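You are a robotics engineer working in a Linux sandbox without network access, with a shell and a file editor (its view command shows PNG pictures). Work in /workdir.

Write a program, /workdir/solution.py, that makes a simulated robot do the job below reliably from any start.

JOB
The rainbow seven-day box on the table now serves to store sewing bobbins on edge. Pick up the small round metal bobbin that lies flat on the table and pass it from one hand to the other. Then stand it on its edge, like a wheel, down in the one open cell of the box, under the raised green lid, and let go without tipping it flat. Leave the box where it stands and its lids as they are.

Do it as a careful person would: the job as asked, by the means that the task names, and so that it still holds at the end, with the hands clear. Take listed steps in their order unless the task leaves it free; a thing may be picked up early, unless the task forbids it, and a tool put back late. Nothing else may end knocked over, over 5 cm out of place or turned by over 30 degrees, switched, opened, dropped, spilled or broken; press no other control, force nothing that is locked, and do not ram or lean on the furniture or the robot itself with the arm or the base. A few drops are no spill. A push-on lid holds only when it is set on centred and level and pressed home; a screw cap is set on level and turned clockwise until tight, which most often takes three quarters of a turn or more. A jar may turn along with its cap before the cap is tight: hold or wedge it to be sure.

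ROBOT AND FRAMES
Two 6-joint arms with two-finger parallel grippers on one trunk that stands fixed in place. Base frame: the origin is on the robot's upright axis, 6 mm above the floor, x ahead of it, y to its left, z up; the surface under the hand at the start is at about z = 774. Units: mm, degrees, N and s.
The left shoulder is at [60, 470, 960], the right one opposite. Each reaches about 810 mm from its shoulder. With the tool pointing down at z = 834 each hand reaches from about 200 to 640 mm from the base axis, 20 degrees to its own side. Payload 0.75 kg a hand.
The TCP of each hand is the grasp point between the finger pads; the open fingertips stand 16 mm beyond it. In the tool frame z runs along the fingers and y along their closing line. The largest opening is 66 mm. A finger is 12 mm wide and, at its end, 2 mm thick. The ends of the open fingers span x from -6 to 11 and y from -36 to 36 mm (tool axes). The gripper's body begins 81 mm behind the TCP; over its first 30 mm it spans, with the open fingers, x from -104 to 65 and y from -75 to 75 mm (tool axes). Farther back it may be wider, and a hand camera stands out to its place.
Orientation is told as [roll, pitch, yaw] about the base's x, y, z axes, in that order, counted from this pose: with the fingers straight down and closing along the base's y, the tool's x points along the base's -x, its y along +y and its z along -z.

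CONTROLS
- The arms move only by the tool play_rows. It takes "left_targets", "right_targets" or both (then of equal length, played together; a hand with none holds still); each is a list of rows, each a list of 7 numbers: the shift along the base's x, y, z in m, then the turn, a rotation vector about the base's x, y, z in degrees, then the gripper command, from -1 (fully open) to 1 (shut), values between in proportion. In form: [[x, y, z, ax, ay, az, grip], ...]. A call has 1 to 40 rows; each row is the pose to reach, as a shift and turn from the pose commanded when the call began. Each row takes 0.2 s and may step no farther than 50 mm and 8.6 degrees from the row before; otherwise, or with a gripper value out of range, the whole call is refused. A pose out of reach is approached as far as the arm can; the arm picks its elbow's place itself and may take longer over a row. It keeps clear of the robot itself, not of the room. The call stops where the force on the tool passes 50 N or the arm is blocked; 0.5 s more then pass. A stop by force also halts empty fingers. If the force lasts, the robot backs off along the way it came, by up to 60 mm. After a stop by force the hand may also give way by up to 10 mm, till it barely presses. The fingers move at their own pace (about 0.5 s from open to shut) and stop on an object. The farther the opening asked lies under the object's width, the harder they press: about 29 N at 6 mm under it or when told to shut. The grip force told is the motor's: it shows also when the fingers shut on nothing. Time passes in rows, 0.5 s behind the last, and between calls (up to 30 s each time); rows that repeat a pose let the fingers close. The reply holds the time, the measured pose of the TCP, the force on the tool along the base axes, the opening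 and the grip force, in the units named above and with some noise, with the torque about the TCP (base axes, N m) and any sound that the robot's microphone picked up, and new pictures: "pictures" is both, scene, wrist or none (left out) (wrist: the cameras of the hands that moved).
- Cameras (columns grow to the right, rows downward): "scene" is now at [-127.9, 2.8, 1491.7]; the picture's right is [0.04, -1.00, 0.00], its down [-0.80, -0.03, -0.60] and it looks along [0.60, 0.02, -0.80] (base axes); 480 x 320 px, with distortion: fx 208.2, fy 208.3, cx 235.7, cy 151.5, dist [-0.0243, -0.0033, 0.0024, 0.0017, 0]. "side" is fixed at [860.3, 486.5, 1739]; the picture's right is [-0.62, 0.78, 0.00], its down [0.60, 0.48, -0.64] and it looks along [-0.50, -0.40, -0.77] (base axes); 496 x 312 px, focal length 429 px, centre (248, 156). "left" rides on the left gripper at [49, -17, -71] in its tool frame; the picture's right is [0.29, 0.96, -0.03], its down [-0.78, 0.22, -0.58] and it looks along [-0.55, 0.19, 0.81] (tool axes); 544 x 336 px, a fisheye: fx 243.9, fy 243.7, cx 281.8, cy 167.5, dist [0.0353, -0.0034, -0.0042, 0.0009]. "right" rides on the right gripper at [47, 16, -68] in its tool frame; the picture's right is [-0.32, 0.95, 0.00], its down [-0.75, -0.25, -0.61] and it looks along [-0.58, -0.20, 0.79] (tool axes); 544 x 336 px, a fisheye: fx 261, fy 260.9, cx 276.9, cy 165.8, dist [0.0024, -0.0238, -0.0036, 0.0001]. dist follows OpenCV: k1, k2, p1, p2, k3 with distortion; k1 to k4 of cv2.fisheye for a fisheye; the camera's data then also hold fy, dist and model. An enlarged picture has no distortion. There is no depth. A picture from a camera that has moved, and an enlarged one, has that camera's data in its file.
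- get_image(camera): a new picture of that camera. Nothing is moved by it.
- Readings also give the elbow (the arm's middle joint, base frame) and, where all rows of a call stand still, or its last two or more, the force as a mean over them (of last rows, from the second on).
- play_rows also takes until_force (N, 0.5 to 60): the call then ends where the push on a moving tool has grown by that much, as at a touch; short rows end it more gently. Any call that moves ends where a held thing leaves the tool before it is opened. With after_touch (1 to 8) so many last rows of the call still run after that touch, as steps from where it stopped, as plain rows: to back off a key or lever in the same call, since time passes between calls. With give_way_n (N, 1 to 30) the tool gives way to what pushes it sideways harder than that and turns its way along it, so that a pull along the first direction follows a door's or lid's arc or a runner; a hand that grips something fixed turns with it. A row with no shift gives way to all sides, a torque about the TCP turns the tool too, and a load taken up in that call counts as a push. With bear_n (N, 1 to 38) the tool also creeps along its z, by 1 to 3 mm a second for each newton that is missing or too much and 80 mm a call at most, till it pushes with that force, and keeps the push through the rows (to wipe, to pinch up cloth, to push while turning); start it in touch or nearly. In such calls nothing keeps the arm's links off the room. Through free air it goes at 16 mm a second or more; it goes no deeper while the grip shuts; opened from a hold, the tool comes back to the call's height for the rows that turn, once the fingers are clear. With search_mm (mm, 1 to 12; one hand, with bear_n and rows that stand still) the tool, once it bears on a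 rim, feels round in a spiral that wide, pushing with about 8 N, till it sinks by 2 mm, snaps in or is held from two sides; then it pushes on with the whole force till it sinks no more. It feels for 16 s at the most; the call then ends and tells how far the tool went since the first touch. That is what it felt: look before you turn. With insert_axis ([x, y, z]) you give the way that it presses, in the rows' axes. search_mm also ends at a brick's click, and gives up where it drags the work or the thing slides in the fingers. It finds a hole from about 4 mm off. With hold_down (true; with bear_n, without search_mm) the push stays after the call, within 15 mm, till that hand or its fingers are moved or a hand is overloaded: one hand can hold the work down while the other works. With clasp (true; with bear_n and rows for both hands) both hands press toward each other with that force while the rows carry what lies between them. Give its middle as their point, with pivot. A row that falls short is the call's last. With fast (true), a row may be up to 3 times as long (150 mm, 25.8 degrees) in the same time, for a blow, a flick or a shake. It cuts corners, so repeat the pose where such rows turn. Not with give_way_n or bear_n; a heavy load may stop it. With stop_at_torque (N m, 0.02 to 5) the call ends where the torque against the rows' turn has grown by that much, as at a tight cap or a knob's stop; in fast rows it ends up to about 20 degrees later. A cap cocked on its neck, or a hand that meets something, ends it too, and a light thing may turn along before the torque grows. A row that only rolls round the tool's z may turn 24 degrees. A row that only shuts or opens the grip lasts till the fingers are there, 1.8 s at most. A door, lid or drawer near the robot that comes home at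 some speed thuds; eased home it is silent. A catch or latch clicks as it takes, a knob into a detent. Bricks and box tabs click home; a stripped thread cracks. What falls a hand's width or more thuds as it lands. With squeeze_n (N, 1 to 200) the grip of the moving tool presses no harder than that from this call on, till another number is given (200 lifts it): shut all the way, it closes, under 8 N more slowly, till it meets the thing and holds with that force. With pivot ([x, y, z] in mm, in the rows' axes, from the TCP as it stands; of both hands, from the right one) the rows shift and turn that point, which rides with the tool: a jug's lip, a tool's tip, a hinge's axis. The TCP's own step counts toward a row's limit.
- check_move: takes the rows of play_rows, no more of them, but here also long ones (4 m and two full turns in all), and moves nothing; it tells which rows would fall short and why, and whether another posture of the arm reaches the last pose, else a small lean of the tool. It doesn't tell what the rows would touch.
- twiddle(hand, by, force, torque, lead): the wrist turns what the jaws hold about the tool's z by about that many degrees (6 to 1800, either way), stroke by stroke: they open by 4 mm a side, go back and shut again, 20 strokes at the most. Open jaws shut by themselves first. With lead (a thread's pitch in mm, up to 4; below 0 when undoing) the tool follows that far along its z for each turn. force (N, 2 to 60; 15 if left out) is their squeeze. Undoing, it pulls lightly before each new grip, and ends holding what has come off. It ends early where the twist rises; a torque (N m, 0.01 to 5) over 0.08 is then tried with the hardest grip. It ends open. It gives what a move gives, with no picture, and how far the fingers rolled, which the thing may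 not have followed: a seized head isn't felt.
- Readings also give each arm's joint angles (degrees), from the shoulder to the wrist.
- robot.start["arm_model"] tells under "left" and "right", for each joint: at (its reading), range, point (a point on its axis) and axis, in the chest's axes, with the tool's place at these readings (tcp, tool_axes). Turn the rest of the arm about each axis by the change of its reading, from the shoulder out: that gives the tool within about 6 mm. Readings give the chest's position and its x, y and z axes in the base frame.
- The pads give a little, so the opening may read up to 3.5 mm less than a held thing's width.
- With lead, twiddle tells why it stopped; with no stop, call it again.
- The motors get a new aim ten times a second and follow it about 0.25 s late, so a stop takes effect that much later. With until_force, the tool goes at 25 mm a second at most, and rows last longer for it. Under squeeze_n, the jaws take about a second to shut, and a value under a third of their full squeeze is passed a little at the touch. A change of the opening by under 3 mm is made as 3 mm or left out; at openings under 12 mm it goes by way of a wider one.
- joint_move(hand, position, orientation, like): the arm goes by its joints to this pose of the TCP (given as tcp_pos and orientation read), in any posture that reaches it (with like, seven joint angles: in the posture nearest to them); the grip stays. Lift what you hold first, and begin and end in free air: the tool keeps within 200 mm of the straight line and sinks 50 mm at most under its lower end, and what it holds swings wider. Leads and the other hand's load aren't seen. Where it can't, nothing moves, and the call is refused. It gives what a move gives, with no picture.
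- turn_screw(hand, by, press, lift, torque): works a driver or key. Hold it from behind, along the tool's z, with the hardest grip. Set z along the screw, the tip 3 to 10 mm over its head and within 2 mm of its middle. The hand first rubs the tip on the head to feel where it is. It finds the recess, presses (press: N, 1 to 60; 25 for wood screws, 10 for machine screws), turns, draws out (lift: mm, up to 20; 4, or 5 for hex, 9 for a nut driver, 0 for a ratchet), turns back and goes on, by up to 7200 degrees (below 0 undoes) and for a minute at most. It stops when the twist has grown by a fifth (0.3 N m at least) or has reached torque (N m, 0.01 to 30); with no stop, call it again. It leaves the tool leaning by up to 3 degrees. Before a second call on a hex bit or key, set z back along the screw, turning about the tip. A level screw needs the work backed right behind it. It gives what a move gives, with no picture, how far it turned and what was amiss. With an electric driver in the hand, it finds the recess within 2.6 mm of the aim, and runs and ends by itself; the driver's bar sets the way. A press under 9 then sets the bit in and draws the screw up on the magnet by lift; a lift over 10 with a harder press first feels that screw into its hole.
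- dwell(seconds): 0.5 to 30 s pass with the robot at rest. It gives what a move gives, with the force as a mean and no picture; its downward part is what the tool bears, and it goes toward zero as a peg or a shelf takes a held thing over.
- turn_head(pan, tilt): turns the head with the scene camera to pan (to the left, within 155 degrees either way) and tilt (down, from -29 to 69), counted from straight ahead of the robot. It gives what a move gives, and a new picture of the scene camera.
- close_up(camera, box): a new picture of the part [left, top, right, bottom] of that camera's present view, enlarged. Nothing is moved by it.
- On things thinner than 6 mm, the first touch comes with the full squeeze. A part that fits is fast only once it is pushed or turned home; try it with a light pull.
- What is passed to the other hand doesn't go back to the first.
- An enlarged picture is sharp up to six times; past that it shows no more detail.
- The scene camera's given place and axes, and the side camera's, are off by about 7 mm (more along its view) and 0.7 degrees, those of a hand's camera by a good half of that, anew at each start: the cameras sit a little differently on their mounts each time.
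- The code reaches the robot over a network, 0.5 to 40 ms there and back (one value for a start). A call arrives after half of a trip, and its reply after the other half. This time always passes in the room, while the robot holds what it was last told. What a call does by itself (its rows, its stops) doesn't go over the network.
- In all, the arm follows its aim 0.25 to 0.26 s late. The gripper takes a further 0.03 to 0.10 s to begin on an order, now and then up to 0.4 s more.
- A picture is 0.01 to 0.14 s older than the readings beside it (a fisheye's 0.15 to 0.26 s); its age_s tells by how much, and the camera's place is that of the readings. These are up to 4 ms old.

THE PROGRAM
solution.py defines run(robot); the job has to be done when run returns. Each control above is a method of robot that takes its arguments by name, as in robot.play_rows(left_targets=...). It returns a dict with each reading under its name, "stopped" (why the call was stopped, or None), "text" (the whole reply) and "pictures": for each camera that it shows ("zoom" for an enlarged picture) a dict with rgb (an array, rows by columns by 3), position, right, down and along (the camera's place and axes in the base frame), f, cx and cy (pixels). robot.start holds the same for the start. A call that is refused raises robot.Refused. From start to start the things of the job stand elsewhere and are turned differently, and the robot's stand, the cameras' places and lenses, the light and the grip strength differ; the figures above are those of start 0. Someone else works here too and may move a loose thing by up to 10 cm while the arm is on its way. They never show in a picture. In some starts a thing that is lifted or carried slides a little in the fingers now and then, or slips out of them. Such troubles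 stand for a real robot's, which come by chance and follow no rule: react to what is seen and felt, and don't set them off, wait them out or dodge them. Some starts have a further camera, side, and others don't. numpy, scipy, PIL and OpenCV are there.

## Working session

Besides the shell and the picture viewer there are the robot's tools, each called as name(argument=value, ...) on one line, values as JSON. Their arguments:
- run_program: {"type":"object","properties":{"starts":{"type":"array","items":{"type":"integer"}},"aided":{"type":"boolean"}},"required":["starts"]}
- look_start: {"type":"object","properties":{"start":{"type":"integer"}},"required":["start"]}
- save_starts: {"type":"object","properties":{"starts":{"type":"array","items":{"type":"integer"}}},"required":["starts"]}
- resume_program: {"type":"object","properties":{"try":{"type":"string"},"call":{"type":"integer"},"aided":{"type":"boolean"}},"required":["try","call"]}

Start 0 reads:
time: 0.0
left_tcp_pos: [341.6, 241.7, 990.5]
left_orientation: [0.4, 0.5, 0.0]
left_contact_force: [0.4, 0.3, 0.3]
left_moment: [0.02, 0.05, 0.01]
left_opening: 65.9
left_finger_force: 0.1
left_joint angles: [39.0, 2.5, 0.0, 100.5, 0.0, 77.7, 39.0]
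left_elbow: [116.2, 423.9, 1256.9]
right_tcp_pos: [348.1, -61.0, 959.3]
right_orientation: [-0.8, 0.5, 0.1]
right_contact_force: [-0.3, 0.0, 0.9]
right_moment: [0.02, 0.0, -0.02]
right_opening: 65.9
right_finger_force: 0.1
right_joint angles: [54.9, 30.8, 0.0, 64.6, 0.0, 85.5, 54.7]
right_elbow: [178.2, -303.0, 1186.9]
chest position: [-0.1, -0.2, 960.0]
chest axes: [[1.0, 0.0, 0.0], [0.0, 1.0, 0.0], [0.0, 0.0, 1.0]]
head pan, tilt: [2.0, 53.0]
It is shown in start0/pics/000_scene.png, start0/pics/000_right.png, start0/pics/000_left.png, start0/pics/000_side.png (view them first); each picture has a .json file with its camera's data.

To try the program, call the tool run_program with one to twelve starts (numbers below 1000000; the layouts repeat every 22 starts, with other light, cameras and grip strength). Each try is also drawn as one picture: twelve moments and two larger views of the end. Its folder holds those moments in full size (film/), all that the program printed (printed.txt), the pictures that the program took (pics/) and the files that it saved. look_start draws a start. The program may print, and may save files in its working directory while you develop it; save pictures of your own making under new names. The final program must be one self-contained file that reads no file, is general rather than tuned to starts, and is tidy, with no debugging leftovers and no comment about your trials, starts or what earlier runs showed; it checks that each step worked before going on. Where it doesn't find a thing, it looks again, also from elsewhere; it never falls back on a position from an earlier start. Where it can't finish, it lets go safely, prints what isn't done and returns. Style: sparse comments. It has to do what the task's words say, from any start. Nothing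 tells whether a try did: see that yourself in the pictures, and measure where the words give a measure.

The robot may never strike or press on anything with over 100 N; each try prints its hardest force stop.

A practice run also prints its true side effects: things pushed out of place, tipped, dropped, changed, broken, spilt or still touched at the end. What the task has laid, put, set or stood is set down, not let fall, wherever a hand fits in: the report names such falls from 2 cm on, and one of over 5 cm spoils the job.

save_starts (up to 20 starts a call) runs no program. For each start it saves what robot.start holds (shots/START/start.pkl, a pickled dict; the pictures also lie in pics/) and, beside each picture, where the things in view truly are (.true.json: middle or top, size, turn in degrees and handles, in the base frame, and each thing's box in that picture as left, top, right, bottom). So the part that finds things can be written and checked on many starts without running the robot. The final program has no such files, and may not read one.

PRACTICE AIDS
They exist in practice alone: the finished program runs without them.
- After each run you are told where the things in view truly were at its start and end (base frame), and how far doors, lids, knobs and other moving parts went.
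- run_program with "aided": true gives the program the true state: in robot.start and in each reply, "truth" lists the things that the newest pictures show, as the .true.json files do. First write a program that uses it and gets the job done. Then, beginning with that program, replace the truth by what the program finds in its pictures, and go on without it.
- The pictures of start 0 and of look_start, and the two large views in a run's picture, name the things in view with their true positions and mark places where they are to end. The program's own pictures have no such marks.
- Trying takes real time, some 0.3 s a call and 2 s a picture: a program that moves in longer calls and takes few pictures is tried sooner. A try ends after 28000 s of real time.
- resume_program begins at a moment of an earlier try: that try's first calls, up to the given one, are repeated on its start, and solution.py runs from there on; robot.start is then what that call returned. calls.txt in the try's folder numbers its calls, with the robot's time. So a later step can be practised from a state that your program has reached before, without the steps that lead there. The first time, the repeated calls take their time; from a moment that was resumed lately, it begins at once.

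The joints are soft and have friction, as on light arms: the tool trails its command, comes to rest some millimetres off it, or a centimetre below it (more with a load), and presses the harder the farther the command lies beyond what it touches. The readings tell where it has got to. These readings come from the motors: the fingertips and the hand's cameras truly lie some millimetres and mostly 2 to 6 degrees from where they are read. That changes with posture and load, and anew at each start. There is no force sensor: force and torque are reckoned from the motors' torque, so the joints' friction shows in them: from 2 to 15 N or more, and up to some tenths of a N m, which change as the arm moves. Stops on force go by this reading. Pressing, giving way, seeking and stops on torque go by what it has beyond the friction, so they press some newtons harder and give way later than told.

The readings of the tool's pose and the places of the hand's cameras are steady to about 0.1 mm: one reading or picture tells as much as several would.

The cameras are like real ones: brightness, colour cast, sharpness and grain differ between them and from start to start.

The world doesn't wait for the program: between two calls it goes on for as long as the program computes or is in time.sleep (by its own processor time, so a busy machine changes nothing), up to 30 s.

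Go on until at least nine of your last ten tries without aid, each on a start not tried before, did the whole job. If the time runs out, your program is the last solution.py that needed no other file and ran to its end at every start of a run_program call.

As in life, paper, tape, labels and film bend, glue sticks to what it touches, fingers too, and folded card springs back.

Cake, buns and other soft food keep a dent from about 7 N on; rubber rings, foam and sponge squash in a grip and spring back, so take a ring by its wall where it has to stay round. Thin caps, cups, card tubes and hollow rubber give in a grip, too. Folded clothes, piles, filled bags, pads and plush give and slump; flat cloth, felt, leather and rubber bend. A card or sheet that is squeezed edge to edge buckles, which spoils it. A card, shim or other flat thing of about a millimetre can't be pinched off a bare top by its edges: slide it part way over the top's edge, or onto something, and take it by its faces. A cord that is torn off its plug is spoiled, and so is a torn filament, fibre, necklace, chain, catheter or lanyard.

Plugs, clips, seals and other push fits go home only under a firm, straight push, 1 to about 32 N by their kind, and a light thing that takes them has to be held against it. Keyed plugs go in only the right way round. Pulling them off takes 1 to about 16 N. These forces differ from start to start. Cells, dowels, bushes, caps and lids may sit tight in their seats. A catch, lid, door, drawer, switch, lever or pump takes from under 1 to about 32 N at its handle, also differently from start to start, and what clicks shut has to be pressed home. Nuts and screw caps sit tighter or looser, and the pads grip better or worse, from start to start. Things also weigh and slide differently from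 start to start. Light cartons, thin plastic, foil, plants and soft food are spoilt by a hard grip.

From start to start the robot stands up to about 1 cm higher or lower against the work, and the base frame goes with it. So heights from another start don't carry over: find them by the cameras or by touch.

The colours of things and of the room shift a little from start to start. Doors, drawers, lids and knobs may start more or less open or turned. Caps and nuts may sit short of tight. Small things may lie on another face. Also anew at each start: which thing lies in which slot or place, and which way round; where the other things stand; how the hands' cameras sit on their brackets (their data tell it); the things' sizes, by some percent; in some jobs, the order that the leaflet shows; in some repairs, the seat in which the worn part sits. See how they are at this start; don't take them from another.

```bash
cd /workdir; ls -laR . | head -50; cat start0/pics/*.json; nproc; free -g; python3 -c "import cv2, numpy, scipy; print(cv2.__version__, numpy.__version__, scipy.__version__)"
```

```text
.:
total 16
drwxr-xr-x  4 agent agent 4096 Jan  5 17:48 .
drwxr-xr-x 22 root  root  4096 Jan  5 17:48 ..
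drwxr-xr-x  2 agent agent 4096 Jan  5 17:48 pics
drwxr-xr-x  3 agent agent 4096 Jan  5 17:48 start0

./pics:
total 8
drwxr-xr-x 2 agent agent 4096 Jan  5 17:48 .
drwxr-xr-x 4 agent agent 4096 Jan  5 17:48 ..

./start0:
total 12
drwxr-xr-x 3 agent agent 4096 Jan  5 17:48 .
drwxr-xr-x 4 agent agent 4096 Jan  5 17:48 ..
drwxr-xr-x 2 agent agent 4096 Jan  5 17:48 pics

./start0/pics:
total 1096
drwxr-xr-x 2 agent agent   4096 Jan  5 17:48 .
drwxr-xr-x 3 agent agent   4096 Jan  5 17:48 ..
-rw-r--r-- 1 agent agent    273 Jan  1  1970 000_left.json
-rw-r--r-- 1 agent agent 267618 Jan  1  1970 000_left.png
-rw-r--r-- 1 agent agent    274 Jan  1  1970 000_right.json
-rw-r--r-- 1 agent agent 273918 Jan  1  1970 000_right.png
-rw-r--r-- 1 agent agent    272 Jan  1  1970 000_scene.json
-rw-r--r-- 1 agent agent 274868 Jan  1  1970 000_scene.png
-rw-r--r-- 1 agent agent    196 Jan  1  1970 000_side.json
-rw-r--r-- 1 agent agent 271939 Jan  1  1970 000_side.png
{"position": [292.2, 224.3, 1062.1], "right": [-0.2866, 0.9571, 0.0428], "down": [0.7884, 0.2102, 0.5781], "along": [0.5443, 0.1994, -0.8148], "f": 243.9, "cx": 281.8, "cy": 167.5, "fy": 243.7, "dist": [0.0353, -0.0034, -0.0042, 0.0009], "model": "fisheye", "age_s": 0.229}{"position": [302.0, -43.8, 1025.6], "right": [0.3165, 0.9484, -0.0197], "down": [0.7599, -0.2411, 0.6037], "along": [0.5678, -0.2061, -0.7969], "f": 261.0, "cx": 276.9, "cy": 165.8, "fy": 260.9, "dist": [0.0024, -0.0238, -0.0036, 0.0001], "model": "fisheye", "age_s": 0.23}{"position": [-127.9, 2.8, 1491.7], "right": [0.0351, -0.9994, 0.0], "down": [-0.7978, -0.028, -0.6023], "along": [0.602, 0.0211, -0.7982], "f": 208.2, "cx": 235.7, "cy": 151.5, "fy": 208.3, "dist": [-0.0243, -0.0033, 0.0024, 0.0017, 0], "model": "radial", "age_s": 0.056}{"position": [860.3,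 486.5, 1739.0], "right": [-0.6239, 0.7815, 0.0], "down": [0.6033, 0.4815, -0.6358], "along": [-0.4969, -0.3966, -0.7719], "f": 428.6, "cx": 248.0, "cy": 156.0, "age_s": 0.024}2
               total        used        free      shared  buff/cache   available
Mem:               3           0           3           0           0           3
Swap:              0           0           0
4.12.0 2.3.5 1.16.1
```

View /workdir/start0/pics/000_scene.png

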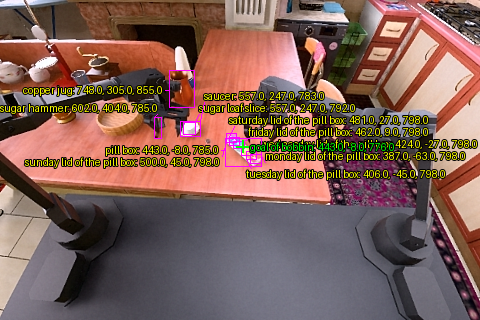

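View /workdir/start0/pics/000_right.png

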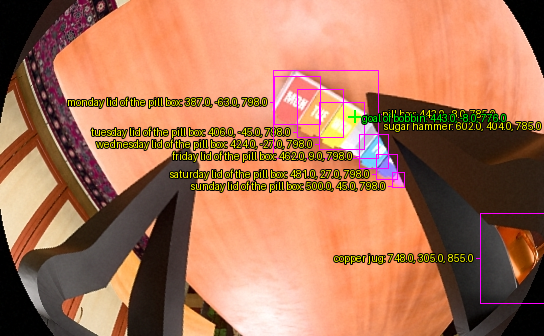

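View /workdir/start0/pics/000_left.png

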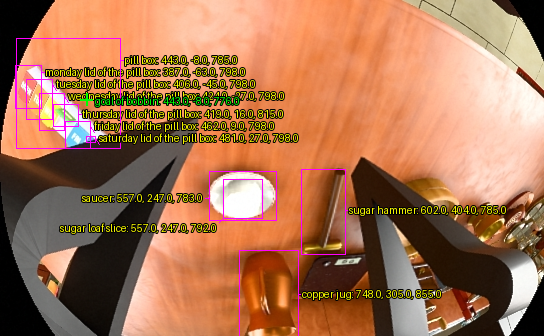

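View /workdir/start0/pics/000_side.png

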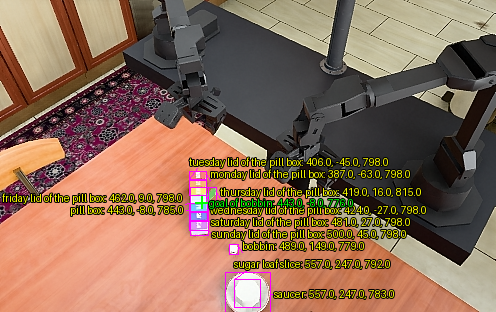

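save_starts(starts=[0,1,2,3,4,5,6,7,8,9,10,11])

```text
shots/0: start.pkl, pics/000_scene.true.json, pics/000_right.true.json, pics/000_left.true.json, pics/000_side.true.json
shots/1: start.pkl, pics/000_scene.true.json, pics/000_right.true.json, pics/000_left.true.json, pics/000_side.true.json
shots/2: start.pkl, pics/000_scene.true.json, pics/000_right.true.json, pics/000_left.true.json, pics/000_side.true.json
shots/3: start.pkl, pics/000_scene.true.json, pics/000_right.true.json, pics/000_left.true.json, pics/000_side.true.json
shots/4: start.pkl, pics/000_scene.true.json, pics/000_right.true.json, pics/000_left.true.json, pics/000_side.true.json
shots/5: start.pkl, pics/000_scene.true.json, pics/000_right.true.json, pics/000_left.true.json, pics/000_side.true.json
shots/6: start.pkl, pics/000_scene.true.json, pics/000_right.true.json, pics/000_left.true.json, pics/000_side.true.json
shots/7: start.pkl, pics/000_scene.true.json, pics/000_right.true.json, pics/000_left.true.json, pics/000_side.true.json
shots/8: start.pkl, pics/000_scene.true.json, pics/000_right.true.json, pics/000_left.true.json, pics/000_side.true.json
shots/9: start.pkl, pics/000_scene.true.json, pics/000_right.true.json, pics/000_left.true.json, pics/000_side.true.json
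shots/10: start.pkl, pics/000_scene.true.json, pics/000_right.true.json, pics/000_left.true.json, pics/000_side.true.json
shots/11: start.pkl, pics/000_scene.true.json, pics/000_right.true.json, pics/000_left.true.json, pics/000_side.true.json
```

```bash
cd /workdir; ls -R shots/0; cat shots/0/pics/000_side.true.json; echo; python3 -c "
import pickle
d=pickle.load(open('shots/0/start.pkl','rb'))
for k,v in d.items():
    if k=='pictures':
        for c,p in v.items(): print(c,{a:(b if a!='rgb' else b.shape) for a,b in p.items()})
    else: print(k,':',v)
"
```

```text
shots/0:
pics
start.pkl

shots/0/pics:
000_left.json
000_left.png
000_left.true.json
000_right.json
000_right.png
000_right.true.json
000_scene.json
000_scene.png
000_scene.true.json
000_side.json
000_side.png
000_side.true.json
{"time_s": 0.0, "things": [{"name": "bobbin", "centre": [489.0, 149.0, 779.0], "size": [21.0, 21.0, 11.0], "yaw": -174.0, "tilt": 0, "foot_top_z": [774.0, 785.0], "box": [229, 244, 238, 254]}, {"name": "thursday cell of the pill box", "top": [443.0, -8.0, 776.0], "size": [18.0, 32.0], "yaw": 44.0}, {"name": "monday lid of the pill box", "centre": [387.0, -63.0, 798.0], "handles": [[402.0, -79.0, 797.0]], "moves": "turns", "axis": [-0.72, -0.69, 0.0], "pivot": [372.0, -47.0, 797.0], "now": -0.0, "shut_open": [0.0, 125.0], "box": [189, 171, 206, 180]}, {"name": "tuesday lid of the pill box", "centre": [406.0, -45.0, 798.0], "handles": [[421.0, -61.0, 797.0]], "moves": "turns", "axis": [-0.72, -0.69, 0.0], "pivot": [390.0, -29.0, 797.0], "now": -0.0, "shut_open": [0.0, 125.0], "box": [189, 179, 206, 187]}, {"name": "thursday lid of the pill box", "centre": [419.0, 16.0, 815.0], "handles": [[411.0, 25.0, 834.0]], "moves": "turns", "axis": [-0.72, -0.69, 0.0], "pivot": [428.0, 7.0, 797.0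], "now": 125.0, "shut_open": [0.0, 125.0], "box": [206, 187, 216, 202]}, {"name": "wednesday lid of the pill box", "centre": [424.0, -27.0, 798.0], "handles": [[440.0, -43.0, 797.0]], "moves": "turns", "axis": [-0.72, -0.69, 0.0], "pivot": [409.0, -11.0, 797.0], "now": -0.0, "shut_open": [0.0, 125.0], "box": [189, 187, 206, 195]}, {"name": "pill box", "centre": [443.0, -8.0, 785.0], "size": [184.0, 42.0, 22.0], "yaw": 44.0, "tilt": 0, "foot_top_z": [774.0, 796.0], "box": [190, 187, 208, 235]}, {"name": "friday lid of the pill box", "centre": [462.0, 9.0, 798.0], "handles": [[477.0, -7.0, 797.0]], "moves": "turns", "axis": [-0.72, -0.69, 0.0], "pivot": [447.0, 25.0, 797.0], "now": -0.0, "shut_open": [0.0, 125.0], "box": [189, 203, 207, 212]}, {"name": "saturday lid of the pill box", "centre": [481.0, 27.0, 798.0], "handles": [[496.0, 11.0, 797.0]], "moves": "turns", "axis": [-0.72, -0.69, 0.0], "pivot": [466.0, 43.0, 797.0], "now": -0.0, "shut_open": [0.0, 125.0], "box": [189, 211, 207, 221]}, {"name": "sunday lid of the pill box", "centre": [500.0, 45.0, 798.0], "handles": [[515.0, 29.0, 797.0]], "moves": "turns", "axis": [-0.72, -0.69, 0.0], "pivot": [484.0, 61.0, 797.0], "now": -0.0, "shut_open": [0.0, 125.0], "box": [189, 220, 208, 230]}, {"name": "sugar loaf slice", "centre": [557.0, 247.0, 792.0], "size": [60.0, 60.0, 26.0], "yaw": -91.0, "tilt": 0, "foot_top_z": [779.0, 805.0], "box": [234, 279, 260, 307]}, {"name": "saucer", "centre": [557.0, 247.0, 783.0], "size": [101.0, 101.0, 18.0], "yaw": -112.0, "tilt": 0, "foot_top_z": [774.0, 792.0], "box": [225, 272, 270, 312]}, {"name": "sugar hammer", "centre": [602.0, 404.0, 785.0], "size": [207.0, 80.0, 23.0], "yaw": 8.0, "tilt": 1, "foot_top_z": [772.0, 797.0], "handles": [[559.0, 398.0, 784.0]]}, {"name": "copper jug",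 "centre": [748.0, 305.0, 855.0], "size": [151.0, 104.0, 162.0], "yaw": 15.0, "tilt": 0, "foot_top_z": [774.0, 936.0], "handles": [[681.0, 287.0, 872.0]]}]}
stopped : None
text : time: 0.0
left_tcp_pos: [341.6, 241.7, 990.5]
left_orientation: [0.4, 0.5, 0.0]
left_contact_force: [0.4, 0.3, 0.3]
left_moment: [0.02, 0.05, 0.01]
left_opening: 65.9
left_finger_force: 0.1
left_joint angles: [39.0, 2.5, 0.0, 100.5, 0.0, 77.7, 39.0]
left_elbow: [116.2, 423.9, 1256.9]
right_tcp_pos: [348.1, -61.0, 959.3]
right_orientation: [-0.8, 0.5, 0.1]
right_contact_force: [-0.3, 0.0, 0.9]
right_moment: [0.02, 0.0, -0.02]
right_opening: 65.9
right_finger_force: 0.1
right_joint angles: [54.9, 30.8, 0.0, 64.6, 0.0, 85.5, 54.7]
right_elbow: [178.2, -303.0, 1186.9]
chest position: [-0.1, -0.2, 960.0]
chest axes: [[1.0, 0.0, 0.0], [0.0, 1.0, 0.0], [0.0, 0.0, 1.0]]
head pan, tilt: [2.0, 53.0]
time : 0.0
left_tcp_pos : [341.6, 241.7, 990.5]
left_orientation : [0.4, 0.5, 0.0]
left_contact_force : [0.4, 0.3, 0.3]
left_moment : [0.02, 0.05, 0.01]
left_opening : 65.9
left_finger_force : 0.1
left_joint angles : [39.0, 2.5, 0.0, 100.5, 0.0, 77.7, 39.0]
left_elbow : [116.2, 423.9, 1256.9]
right_tcp_pos : [348.1, -61.0, 959.3]
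right_orientation : [-0.8, 0.5, 0.1]
right_contact_force : [-0.3, 0.0, 0.9]
right_moment : [0.02, 0.0, -0.02]
right_opening : 65.9
right_finger_force : 0.1
right_joint angles : [54.9, 30.8, 0.0, 64.6, 0.0, 85.5, 54.7]
right_elbow : [178.2, -303.0, 1186.9]
chest position : [-0.1, -0.2, 960.0]
chest axes : [[1.0, 0.0, 0.0], [0.0, 1.0, 0.0], [0.0, 0.0, 1.0]]
head pan, tilt : [2.0, 53.0]
scene {'position': array([-127.9,    2.8, 1491.7]), 'right': array([ 0.0351, -0.9994,  0.    ]), 'down': array([-0.7978, -0.028 , -0.6023]), 'along': array([ 0.602 ,  0.0211, -0.7982]), 'f': 208.2, 'cx': 235.7, 'cy': 151.5, 'fy': 208.3, 'dist': array([-0.0243, -0.0033,  0.0024,  0.0017,  0.    ]), 'model': 'radial', 'age_s': 0.056, 'rgb': (320, 480, 3)}
right {'position': array([ 302. ,  -43.8, 1025.6]), 'right': array([ 0.3165,  0.9484, -0.0197]), 'down': array([ 0.7599, -0.2411,  0.6037]), 'along': array([ 0.5678, -0.2061, -0.7969]), 'f': 261.0, 'cx': 276.9, 'cy': 165.8, 'fy': 260.9, 'dist': array([ 0.0024, -0.0238, -0.0036,  0.0001]), 'model': 'fisheye', 'age_s': 0.23, 'rgb': (336, 544, 3)}
left {'position': array([ 292.2,  224.3, 1062.1]), 'right': array([-0.2866,  0.9571,  0.0428]), 'down': array([0.7884, 0.2102, 0.5781]), 'along': array([ 0.5443,  0.1994, -0.8148]), 'f': 243.9, 'cx': 281.8, 'cy': 167.5, 'fy': 243.7, 'dist': array([ 0.0353, -0.0034, -0.0042,  0.0009]), 'model': 'fisheye', 'age_s': 0.229, 'rgb': (336, 544, 3)}
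side {'position': array([ 860.3,  486.5, 1739. ]), 'right': array([-0.6239,  0.7815,  0.    ]), 'down': array([ 0.6033,  0.4815, -0.6358]), 'along': array([-0.4969, -0.3966, -0.7719]), 'f': 428.6, 'cx': 248.0, 'cy': 156.0, 'age_s': 0.024, 'rgb': (312, 496, 3)}
arm_model : {'left': {'at': [39.04, 2.46, 0.0, 100.48, -0.02, 77.74, 38.95], 'range': [[-175.0, 175.0], [-104.0, 70.0], [0.0, 0.0], [2.0, 178.0], [-175.0, 175.0], [-105.0, 126.0], [-175.0, 175.0]], 'point': [[60.0, 470.0, -48.1], [60.0, 470.0, 0.0], [60.0, 470.0, 0.0], [116.2, 424.4, 297.2], [267.6, 301.7, 252.4], [343.3, 240.3, 230.0], [342.4, 241.1, 125.3]], 'axis': [[0.0, 0.0, -1.0], [0.6298, 0.7767, 0.0], [0.0, 0.0, 0.0], [0.6298, 0.7767, 0.0], [-0.757, 0.6138, 0.2239], [0.6299, 0.7767, 0.0003], [0.009, -0.0077, 0.9999]], 'slides': [False, False, False, False, False, False, False], 'tcp': [341.6, 241.8, 30.3], 'tool_axes': [[-1.0, 0.0008, 0.0082], [0.0008, 1.0, 0.0077], [-0.0082, 0.0077, -0.9999]]}, 'right': {'at': [54.85, 30.78, 0.0, 64.6, -0.04, 85.54, 54.68], 'range': [[-175.0, 175.0], [-104.0, 70.0], [0.0, 0.0], [2.0, 178.0], [-175.0, 175.0], [-105.0, 126.0], [-175.0, 175.0]], 'point': [[60.0, -470.0, -48.0], [60.0, -470.0, 0.0], [60.0, -470.0, 0.0], [177.8, -302.6, 227.3], [292.5, -139.8, 208.5], [349.8, -58.4, 199.2], [348.9, -59.8, 94.4]], 'axis': [[0.0, 0.0, 1.0], [-0.8177, 0.5757, 0.0], [0.0, 0.0, 0.0], [-0.8177, 0.5757, 0.0], [0.5732, 0.8141, -0.0937], [-0.8177, 0.5757, -0.0007], [-0.0086, -0.0135, -0.9999]], 'slides': [False, False, False, False, False, False, False], 'tcp': [348.1, -61.1, -0.6], 'tool_axes': [[-1.0, -0.0022, 0.0079], [-0.0023, 0.9999, -0.0134], [-0.0078, -0.0135, -0.9999]]}}
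```

save_starts(starts=[12,13,14,15,16,17,18,19,20,21])

```text
shots/12: start.pkl, pics/000_scene.true.json, pics/000_right.true.json, pics/000_left.true.json, pics/000_side.true.json
shots/13: start.pkl, pics/000_scene.true.json, pics/000_right.true.json, pics/000_left.true.json, pics/000_side.true.json
shots/14: start.pkl, pics/000_scene.true.json, pics/000_right.true.json, pics/000_left.true.json, pics/000_side.true.json
shots/15: start.pkl, pics/000_scene.true.json, pics/000_right.true.json, pics/000_left.true.json, pics/000_side.true.json
shots/16: start.pkl, pics/000_scene.true.json, pics/000_right.true.json, pics/000_left.true.json, pics/000_side.true.json
shots/17: start.pkl, pics/000_scene.true.json, pics/000_right.true.json, pics/000_left.true.json, pics/000_side.true.json
shots/18: start.pkl, pics/000_scene.true.json, pics/000_right.true.json, pics/000_left.true.json, pics/000_side.true.json
shots/19: start.pkl, pics/000_scene.true.json, pics/000_right.true.json, pics/000_left.true.json, pics/000_side.true.json
shots/20: start.pkl, pics/000_scene.true.json, pics/000_right.true.json, pics/000_left.true.json, pics/000_side.true.json
shots/21: start.pkl, pics/000_scene.true.json, pics/000_right.true.json, pics/000_left.true.json, pics/000_side.true.json
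```

```bash
cd /workdir; cat > lay.py <<'E'
import json,glob,pickle,sys,os
def things(s):
    T={}
    for f in glob.glob(f'shots/{s}/pics/*.true.json'):
        for t in json.load(open(f))['things']:
            T.setdefault(t['name'],dict(t)); 
            if 'box' in t: T[t['name']].setdefault('cams',[]).append(f.split('_')[-1][:-10])
    return T
if __name__=='__main__':
  for s in sorted(int(x) for x in os.listdir('shots')):
    T=things(s)
    d=pickle.load(open(f'shots/{s}/start.pkl','rb'))
    b=T.get('bobbin',{});p=T.get('pill box',{});c=T.get('thursday cell of the pill box',{});l=T.get('thursday lid of the pill box',{})
    print(s,list(d['pictures']),d['left_tcp_pos'],d['right_tcp_pos'],d['head pan, tilt'])
    print('   bob',b.get('centre'),b.get('size'),b.get('tilt'),b.get('cams'),'box',p.get('centre'),p.get('size'),p.get('yaw'),'cell',c.get('top'),c.get('size'),'lid',l.get('centre'),l.get('now'))
    print('   ',[(n,t['centre'],t.get('size')) for n,t in T.items() if 'pill' not in n and n!='bobbin'])
E
python3 lay.py
```

```text
0 ['scene', 'right', 'left', 'side'] [341.6, 241.7, 990.5] [348.1, -61.0, 959.3] [2.0, 53.0]
   bob [489.0, 149.0, 779.0] [21.0, 21.0, 11.0] 0 ['side'] box [443.0, -8.0, 785.0] [184.0, 42.0, 22.0] 44.0 cell [443.0, -8.0, 776.0] [18.0, 32.0] lid [419.0, 16.0, 815.0] 125.0
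    [('sugar loaf slice', [557.0, 247.0, 792.0], [60.0, 60.0, 26.0]), ('saucer', [557.0, 247.0, 783.0], [101.0, 101.0, 18.0]), ('sugar hammer', [602.0, 404.0, 785.0], [207.0, 80.0, 23.0]), ('copper jug', [748.0, 305.0, 855.0], [151.0, 104.0, 162.0])]
1 ['scene', 'right', 'left', 'side'] [339.8, 100.2, 1032.0] [323.5, -144.6, 1026.2] [5.8, 36.5]
   bob [423.0, 49.0, 777.0] [21.0, 21.0, 11.0] 0 ['side', 'scene', 'right', 'left'] box [501.0, -81.0, 783.0] [184.0, 42.0, 22.0] 32.0 cell [501.0, -81.0, 774.0] [18.0, 32.0] lid [483.0, -52.0, 813.0] 125.0
    [('sugar loaf slice', [593.0, 296.0, 788.0], [60.0, 60.0, 26.0]), ('saucer', [593.0, 296.0, 781.0], [98.0, 98.0, 17.0])]
2 ['scene', 'right', 'left', 'side'] [341.9, 93.5, 1006.0] [365.9, -202.9, 1043.5] [16.1, 56.8]
   bob [511.0, 29.0, 790.0] [21.0, 21.0, 11.0] 0 ['side', 'right', 'left'] box [359.0, -143.0, 796.0] [184.0, 42.0, 22.0] 170.0 cell [359.0, -143.0, 786.0] [18.0, 32.0] lid [354.0, -177.0, 826.0] 125.0
    [('sugar loaf slice', [611.0, 206.0, 801.0], [60.0, 60.0, 26.0]), ('saucer', [611.0, 206.0, 793.0], [98.0, 98.0, 17.0])]
3 ['scene', 'right', 'left', 'side'] [329.6, 130.1, 985.6] [320.6, -150.9, 1061.9] [-9.3, 42.2]
   bob [437.0, 115.0, 779.0] [21.0, 21.0, 11.0] 0 ['side', 'right', 'left'] box [348.0, -163.0, 785.0] [184.0, 42.0, 22.0] 173.0 cell [348.0, -163.0, 776.0] [18.0, 32.0] lid [344.0, -197.0, 815.0] 125.0
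    [('sugar loaf slice', [559.0, 321.0, 790.0], [60.0, 60.0, 26.0]), ('saucer', [559.0, 321.0, 783.0], [99.0, 99.0, 18.0]), ('copper jug', [699.0, 323.0, 855.0], [151.0, 104.0, 162.0])]
4 ['scene', 'right', 'left', 'side'] [279.5, 78.0, 1064.8] [320.2, -151.2, 1036.4] [9.4, 43.4]
   bob [348.0, 154.0, 789.0] [21.0, 21.0, 11.0] 0 ['side', 'scene', 'right', 'left'] box [432.0, -183.0, 795.0] [184.0, 42.0, 22.0] -78.0 cell [432.0, -183.0, 785.0] [18.0, 32.0] lid [466.0, -176.0, 825.0] 125.0
    []
5 ['scene', 'right', 'left', 'side'] [330.5, 127.6, 1047.0] [319.4, -153.3, 1040.3] [-4.2, 59.0]
   bob [377.0, 81.0, 781.0] [21.0, 21.0, 11.0] 0 ['side', 'scene', 'right', 'left'] box [440.0, -102.0, 786.0] [184.0, 42.0, 22.0] 50.0 cell [440.0, -102.0, 777.0] [18.0, 32.0] lid [413.0, -80.0, 816.0] 125.0
    [('sugar loaf slice', [540.0, 297.0, 792.0], [60.0, 60.0, 26.0]), ('saucer', [540.0, 297.0, 784.0], [104.0, 104.0, 17.0])]
6 ['scene', 'right', 'left', 'side'] [375.2, 185.2, 1009.5] [314.9, -162.5, 1051.2] [3.6, 57.1]
   bob [543.0, 112.0, 792.0] [21.0, 21.0, 11.0] 0 ['side', 'scene', 'left'] box [445.0, -100.0, 798.0] [184.0, 42.0, 22.0] 171.0 cell [445.0, -100.0, 788.0] [18.0, 32.0] lid [439.0, -134.0, 828.0] 125.0
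    [('sugar loaf slice', [552.0, 402.0, 804.0], [60.0, 60.0, 26.0]), ('saucer', [552.0, 402.0, 796.0], [101.0, 101.0, 18.0]), ('copper jug', [762.0, 279.0, 868.0], [151.0, 104.0, 162.0])]
7 ['scene', 'right', 'left', 'side'] [374.2, 344.9, 1015.5] [352.9, -12.4, 963.5] [8.4, 37.6]
   bob [483.0, 322.0, 785.0] [21.0, 21.0, 11.0] 0 ['side', 'right', 'left'] box [522.0, -11.0, 790.0] [184.0, 42.0, 22.0] 115.0 cell [522.0, -11.0, 781.0] [18.0, 32.0] lid [491.0, -25.0, 820.0] 125.0
    [('sugar loaf slice', [567.0, 478.0, 795.0], [60.0, 60.0, 26.0]), ('saucer', [567.0, 478.0, 788.0], [96.0, 96.0, 18.0]), ('sugar hammer', [570.0, 648.0, 790.0], [207.0, 80.0, 23.0])]
8 ['scene', 'right', 'left', 'side'] [332.8, 253.9, 1062.0] [340.9, -92.8, 1028.6] [1.9, 58.0]
   bob [533.0, 257.0, 777.0] [21.0, 21.0, 11.0] 0 ['side', 'right', 'left'] box [462.0, -34.0, 783.0] [184.0, 42.0, 22.0] -83.0 cell [462.0, -34.0, 774.0] [18.0, 32.0] lid [496.0, -29.0, 813.0] 125.0
    [('sugar loaf slice', [516.0, 487.0, 789.0], [60.0, 60.0, 26.0]), ('saucer', [516.0, 487.0, 781.0], [100.0, 100.0, 18.0])]
9 ['scene', 'right', 'left', 'side'] [356.1, 295.9, 1030.6] [347.9, -61.8, 968.2] [19.0, 55.9]
   bob [602.0, 198.0, 788.0] [21.0, 21.0, 11.0] 0 ['side', 'scene', 'left'] box [378.0, -8.0, 794.0] [184.0, 42.0, 22.0] -19.0 cell [378.0, -8.0, 784.0] [18.0, 32.0] lid [390.0, 25.0, 824.0] 125.0
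    [('sugar loaf slice', [658.0, 400.0, 800.0], [60.0, 60.0, 26.0]), ('saucer', [658.0, 400.0, 791.0], [100.0, 100.0, 17.0]), ('copper jug', [720.0, 294.0, 864.0], [151.0, 104.0, 162.0])]
10 ['scene', 'right', 'left', 'side'] [321.7, 149.4, 1066.9] [376.0, -182.9, 1015.4] [-15.2, 59.6]
   bob [537.0, 167.0, 781.0] [21.0, 21.0, 11.0] 0 ['side', 'scene', 'right', 'left'] box [448.0, -126.0, 787.0] [184.0, 42.0, 22.0] 92.0 cell [448.0, -126.0, 777.0] [18.0, 32.0] lid [414.0, -127.0, 817.0] 125.0
    []
11 ['scene', 'right', 'left', 'side'] [277.7, 83.0, 1049.6] [402.2, -216.7, 991.1] [9.4, 44.6]
   bob [500.0, 183.0, 776.0] [21.0, 21.0, 11.0] 0 ['side', 'right', 'left'] box [553.0, -211.0, 781.0] [184.0, 42.0, 22.0] -51.0 cell [553.0, -211.0, 772.0] [18.0, 32.0] lid [579.0, -190.0, 811.0] 125.0
    []
12 ['scene', 'right', 'left', 'side'] [447.4, 326.9, 1012.9] [280.2, -73.6, 1053.5] [15.8, 37.9]
   bob [626.0, 247.0, 778.0] [21.0, 21.0, 11.0] 0 ['side', 'left'] box [490.0, -33.0, 783.0] [184.0, 42.0, 22.0] -105.0 cell [490.0, -33.0, 774.0] [18.0, 32.0] lid [523.0, -42.0, 813.0] 125.0
    [('sugar loaf slice', [558.0, 432.0, 789.0], [60.0, 60.0, 26.0]), ('saucer', [558.0, 432.0, 781.0], [100.0, 100.0, 17.0]), ('copper jug', [723.0, 419.0, 853.0], [151.0, 104.0, 162.0]), ('sugar hammer', [647.0, 546.0, 783.0], [207.0, 80.0, 23.0])]
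13 ['scene', 'right', 'left', 'side'] [357.8, 217.0, 1052.3] [338.1, -104.5, 972.3] [4.2, 56.4]
   bob [505.0, 175.0, 791.0] [21.0, 21.0, 11.0] 0 ['side', 'scene', 'left'] box [353.0, -64.0, 797.0] [184.0, 42.0, 22.0] 85.0 cell [353.0, -64.0, 788.0] [18.0, 32.0] lid [319.0, -60.0, 827.0] 125.0
    [('sugar loaf slice', [590.0, 301.0, 804.0], [60.0, 60.0, 26.0]), ('saucer', [590.0, 301.0, 795.0], [102.0, 102.0, 18.0]), ('sugar hammer', [592.0, 468.0, 797.0], [207.0, 80.0, 23.0]), ('copper jug', [747.0, 234.0, 867.0], [151.0, 104.0, 162.0])]
14 ['scene', 'right', 'left', 'side'] [296.3, 745.8, 1023.2] [338.6, -100.9, 974.5] [24.5, 54.9]
   bob [543.0, 188.0, 794.0] [21.0, 21.0, 11.0] 0 ['side'] box [518.0, -68.0, 799.0] [184.0, 42.0, 22.0] -59.0 cell [518.0, -68.0, 790.0] [18.0, 32.0] lid [547.0, -50.0, 829.0] 125.0
    [('sugar breaking block', [575.0, 677.0, 817.0], [204.0, 204.0, 58.0]), ('saffron mortar', [568.0, 949.0, 822.0], [96.0, 91.0, 68.0])]
15 ['scene', 'right', 'left', 'side'] [335.0, 115.7, 998.1] [329.3, -129.3, 1026.7] [-23.5, 65.8]
   bob [361.0, 107.0, 780.0] [21.0, 21.0, 11.0] 0 ['side', 'scene', 'right', 'left'] box [368.0, -139.0, 785.0] [184.0, 42.0, 22.0] 1.0 cell [368.0, -139.0, 776.0] [18.0, 32.0] lid [367.0, -104.0, 815.0] 125.0
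    [('sugar loaf slice', [609.0, 311.0, 792.0], [60.0, 60.0, 26.0]), ('saucer', [609.0, 311.0, 783.0], [101.0, 101.0, 18.0])]
16 ['scene', 'right', 'left', 'side'] [331.7, 125.1, 1028.4] [337.5, -106.3, 1042.6] [8.5, 52.2]
   bob [540.0, 191.0, 791.0] [21.0, 21.0, 11.0] 0 ['side', 'left'] box [405.0, -154.0, 797.0] [184.0, 42.0, 22.0] -15.0 cell [405.0, -154.0, 787.0] [18.0, 32.0] lid [414.0, -121.0, 827.0] 125.0
    [('sugar loaf slice', [589.0, 316.0, 804.0], [60.0, 60.0, 26.0]), ('saucer', [589.0, 316.0, 795.0], [103.0, 103.0, 18.0])]
17 ['scene', 'right', 'left', 'side'] [327.4, 136.5, 1053.6] [372.4, -189.4, 993.0] [1.5, 48.3]
   bob [540.0, 156.0, 779.0] [21.0, 21.0, 11.0] 0 ['side', 'scene', 'right', 'left'] box [414.0, -134.0, 785.0] [184.0, 42.0, 22.0] 133.0 cell [414.0, -134.0, 775.0] [18.0, 32.0] lid [389.0, -157.0, 815.0] 125.0
    [('sugar loaf slice', [623.0, 267.0, 790.0], [60.0, 60.0, 26.0]), ('saucer', [623.0, 267.0, 783.0], [98.0, 98.0, 17.0])]
18 ['scene', 'right', 'left', 'side'] [361.0, 278.7, 1016.6] [281.0, -73.1, 1086.6] [-0.1, 36.8]
   bob [508.0, 164.0, 776.0] [21.0, 21.0, 11.0] 0 ['side'] box [422.0, 34.0, 782.0] [184.0, 42.0, 22.0] 20.0 cell [422.0, 34.0, 773.0] [18.0, 32.0] lid [410.0, 66.0, 812.0] 125.0
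    [('sugar loaf slice', [562.0, 349.0, 787.0], [60.0, 60.0, 26.0]), ('saucer', [562.0, 349.0, 780.0], [98.0, 98.0, 18.0]), ('sugar hammer', [611.0, 477.0, 782.0], [207.0, 80.0, 23.0]), ('copper jug', [738.0, 280.0, 852.0], [151.0, 104.0, 162.0])]
19 ['scene', 'right', 'left', 'side'] [315.6, 160.8, 1065.6] [342.0, -91.8, 1038.3] [17.5, 60.7]
   bob [359.0, 175.0, 791.0] [21.0, 21.0, 11.0] 0 ['side', 'right', 'left'] box [536.0, -48.0, 797.0] [184.0, 42.0, 22.0] -90.0 cell [536.0, -48.0, 787.0] [18.0, 32.0] lid [571.0, -48.0, 827.0] 125.0
    [('sugar loaf slice', [499.0, 351.0, 804.0], [60.0, 60.0, 26.0]), ('saucer', [499.0, 351.0, 795.0], [103.0, 103.0, 18.0])]
20 ['scene', 'right', 'left', 'side'] [325.5, 137.9, 995.4] [317.3, -157.0, 1064.9] [3.9, 47.2]
   bob [402.0, 117.0, 792.0] [21.0, 21.0, 11.0] 0 ['side', 'right', 'left'] box [463.0, -114.0, 797.0] [184.0, 42.0, 22.0] 50.0 cell [463.0, -114.0, 788.0] [18.0, 32.0] lid [437.0, -92.0, 827.0] 125.0
    [('sugar loaf slice', [504.0, 365.0, 804.0], [60.0, 60.0, 26.0]), ('saucer', [504.0, 365.0, 796.0], [100.0, 100.0, 18.0]), ('copper jug', [683.0, 281.0, 868.0], [151.0, 104.0, 162.0])]
21 ['scene', 'right', 'left', 'side'] [264.3, 120.1, 1080.9] [324.0, -143.7, 1019.4] [22.7, 62.1]
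   bob [417.0, 48.0, 777.0] [21.0, 21.0, 11.0] 0 ['side', 'scene', 'right', 'left'] box [440.0, -96.0, 782.0] [184.0, 42.0, 22.0] 5.0 cell [440.0, -96.0, 773.0] [18.0, 32.0] lid [437.0, -61.0, 812.0] 125.0
    [('sugar loaf slice', [567.0, 245.0, 787.0], [60.0, 60.0, 26.0]), ('saucer', [567.0, 245.0, 780.0], [98.0, 98.0, 18.0])]
```

```bash
cd /workdir; mkdir -p v; cat > mont.py <<'E'
import cv2,numpy as np,sys
def mont(ims,cols,scale=1,labels=None):
    h=max(i.shape[0] for i in ims);w=max(i.shape[1] for i in ims)
    rows=(len(ims)+cols-1)//cols
    M=np.zeros((rows*h,cols*w,3),np.uint8)
    for k,i in enumerate(ims):
        M[k//cols*h:k//cols*h+i.shape[0],k%cols*w:k%cols*w+i.shape[1]]=i
    if scale!=1: M=cv2.resize(M,None,fx=scale,fy=scale,interpolation=cv2.INTER_CUBIC if scale>1 else cv2.INTER_AREA)
    if labels:
        for k,l in enumerate(labels):
            cv2.putText(M,str(l),(int(k%cols*w*scale)+3,int(k//cols*h*scale)+14),0,0.45,(0,0,0),3)
            cv2.putText(M,str(l),(int(k%cols*w*scale)+3,int(k//cols*h*scale)+14),0,0.45,(0,255,255),1)
    return M
if __name__=='__main__':
    out,cols,scale=sys.argv[1],int(sys.argv[2]),float(sys.argv[3])
    fs=sys.argv[4:]
    cv2.imwrite(out,mont([cv2.imread(f) for f in fs],cols,scale,[f[-32:] for f in fs]))
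E
python3 mont.py v/a.png 3 1 shots/{1,2,4,5,7,10,11,14,15}/pics/000_right.png
python3 mont.py v/b.png 3 1 shots/{1,2,4,5,7,10,11,14,15}/pics/000_left.png
python3 mont.py v/c.png 3 1 shots/{1,2,4,5,7,10,11,14,15}/pics/000_scene.png
python3 mont.py v/d.png 3 1 shots/{1,2,4,5,7,10,11,14,15}/pics/000_side.png
```

```text
(no output)
```

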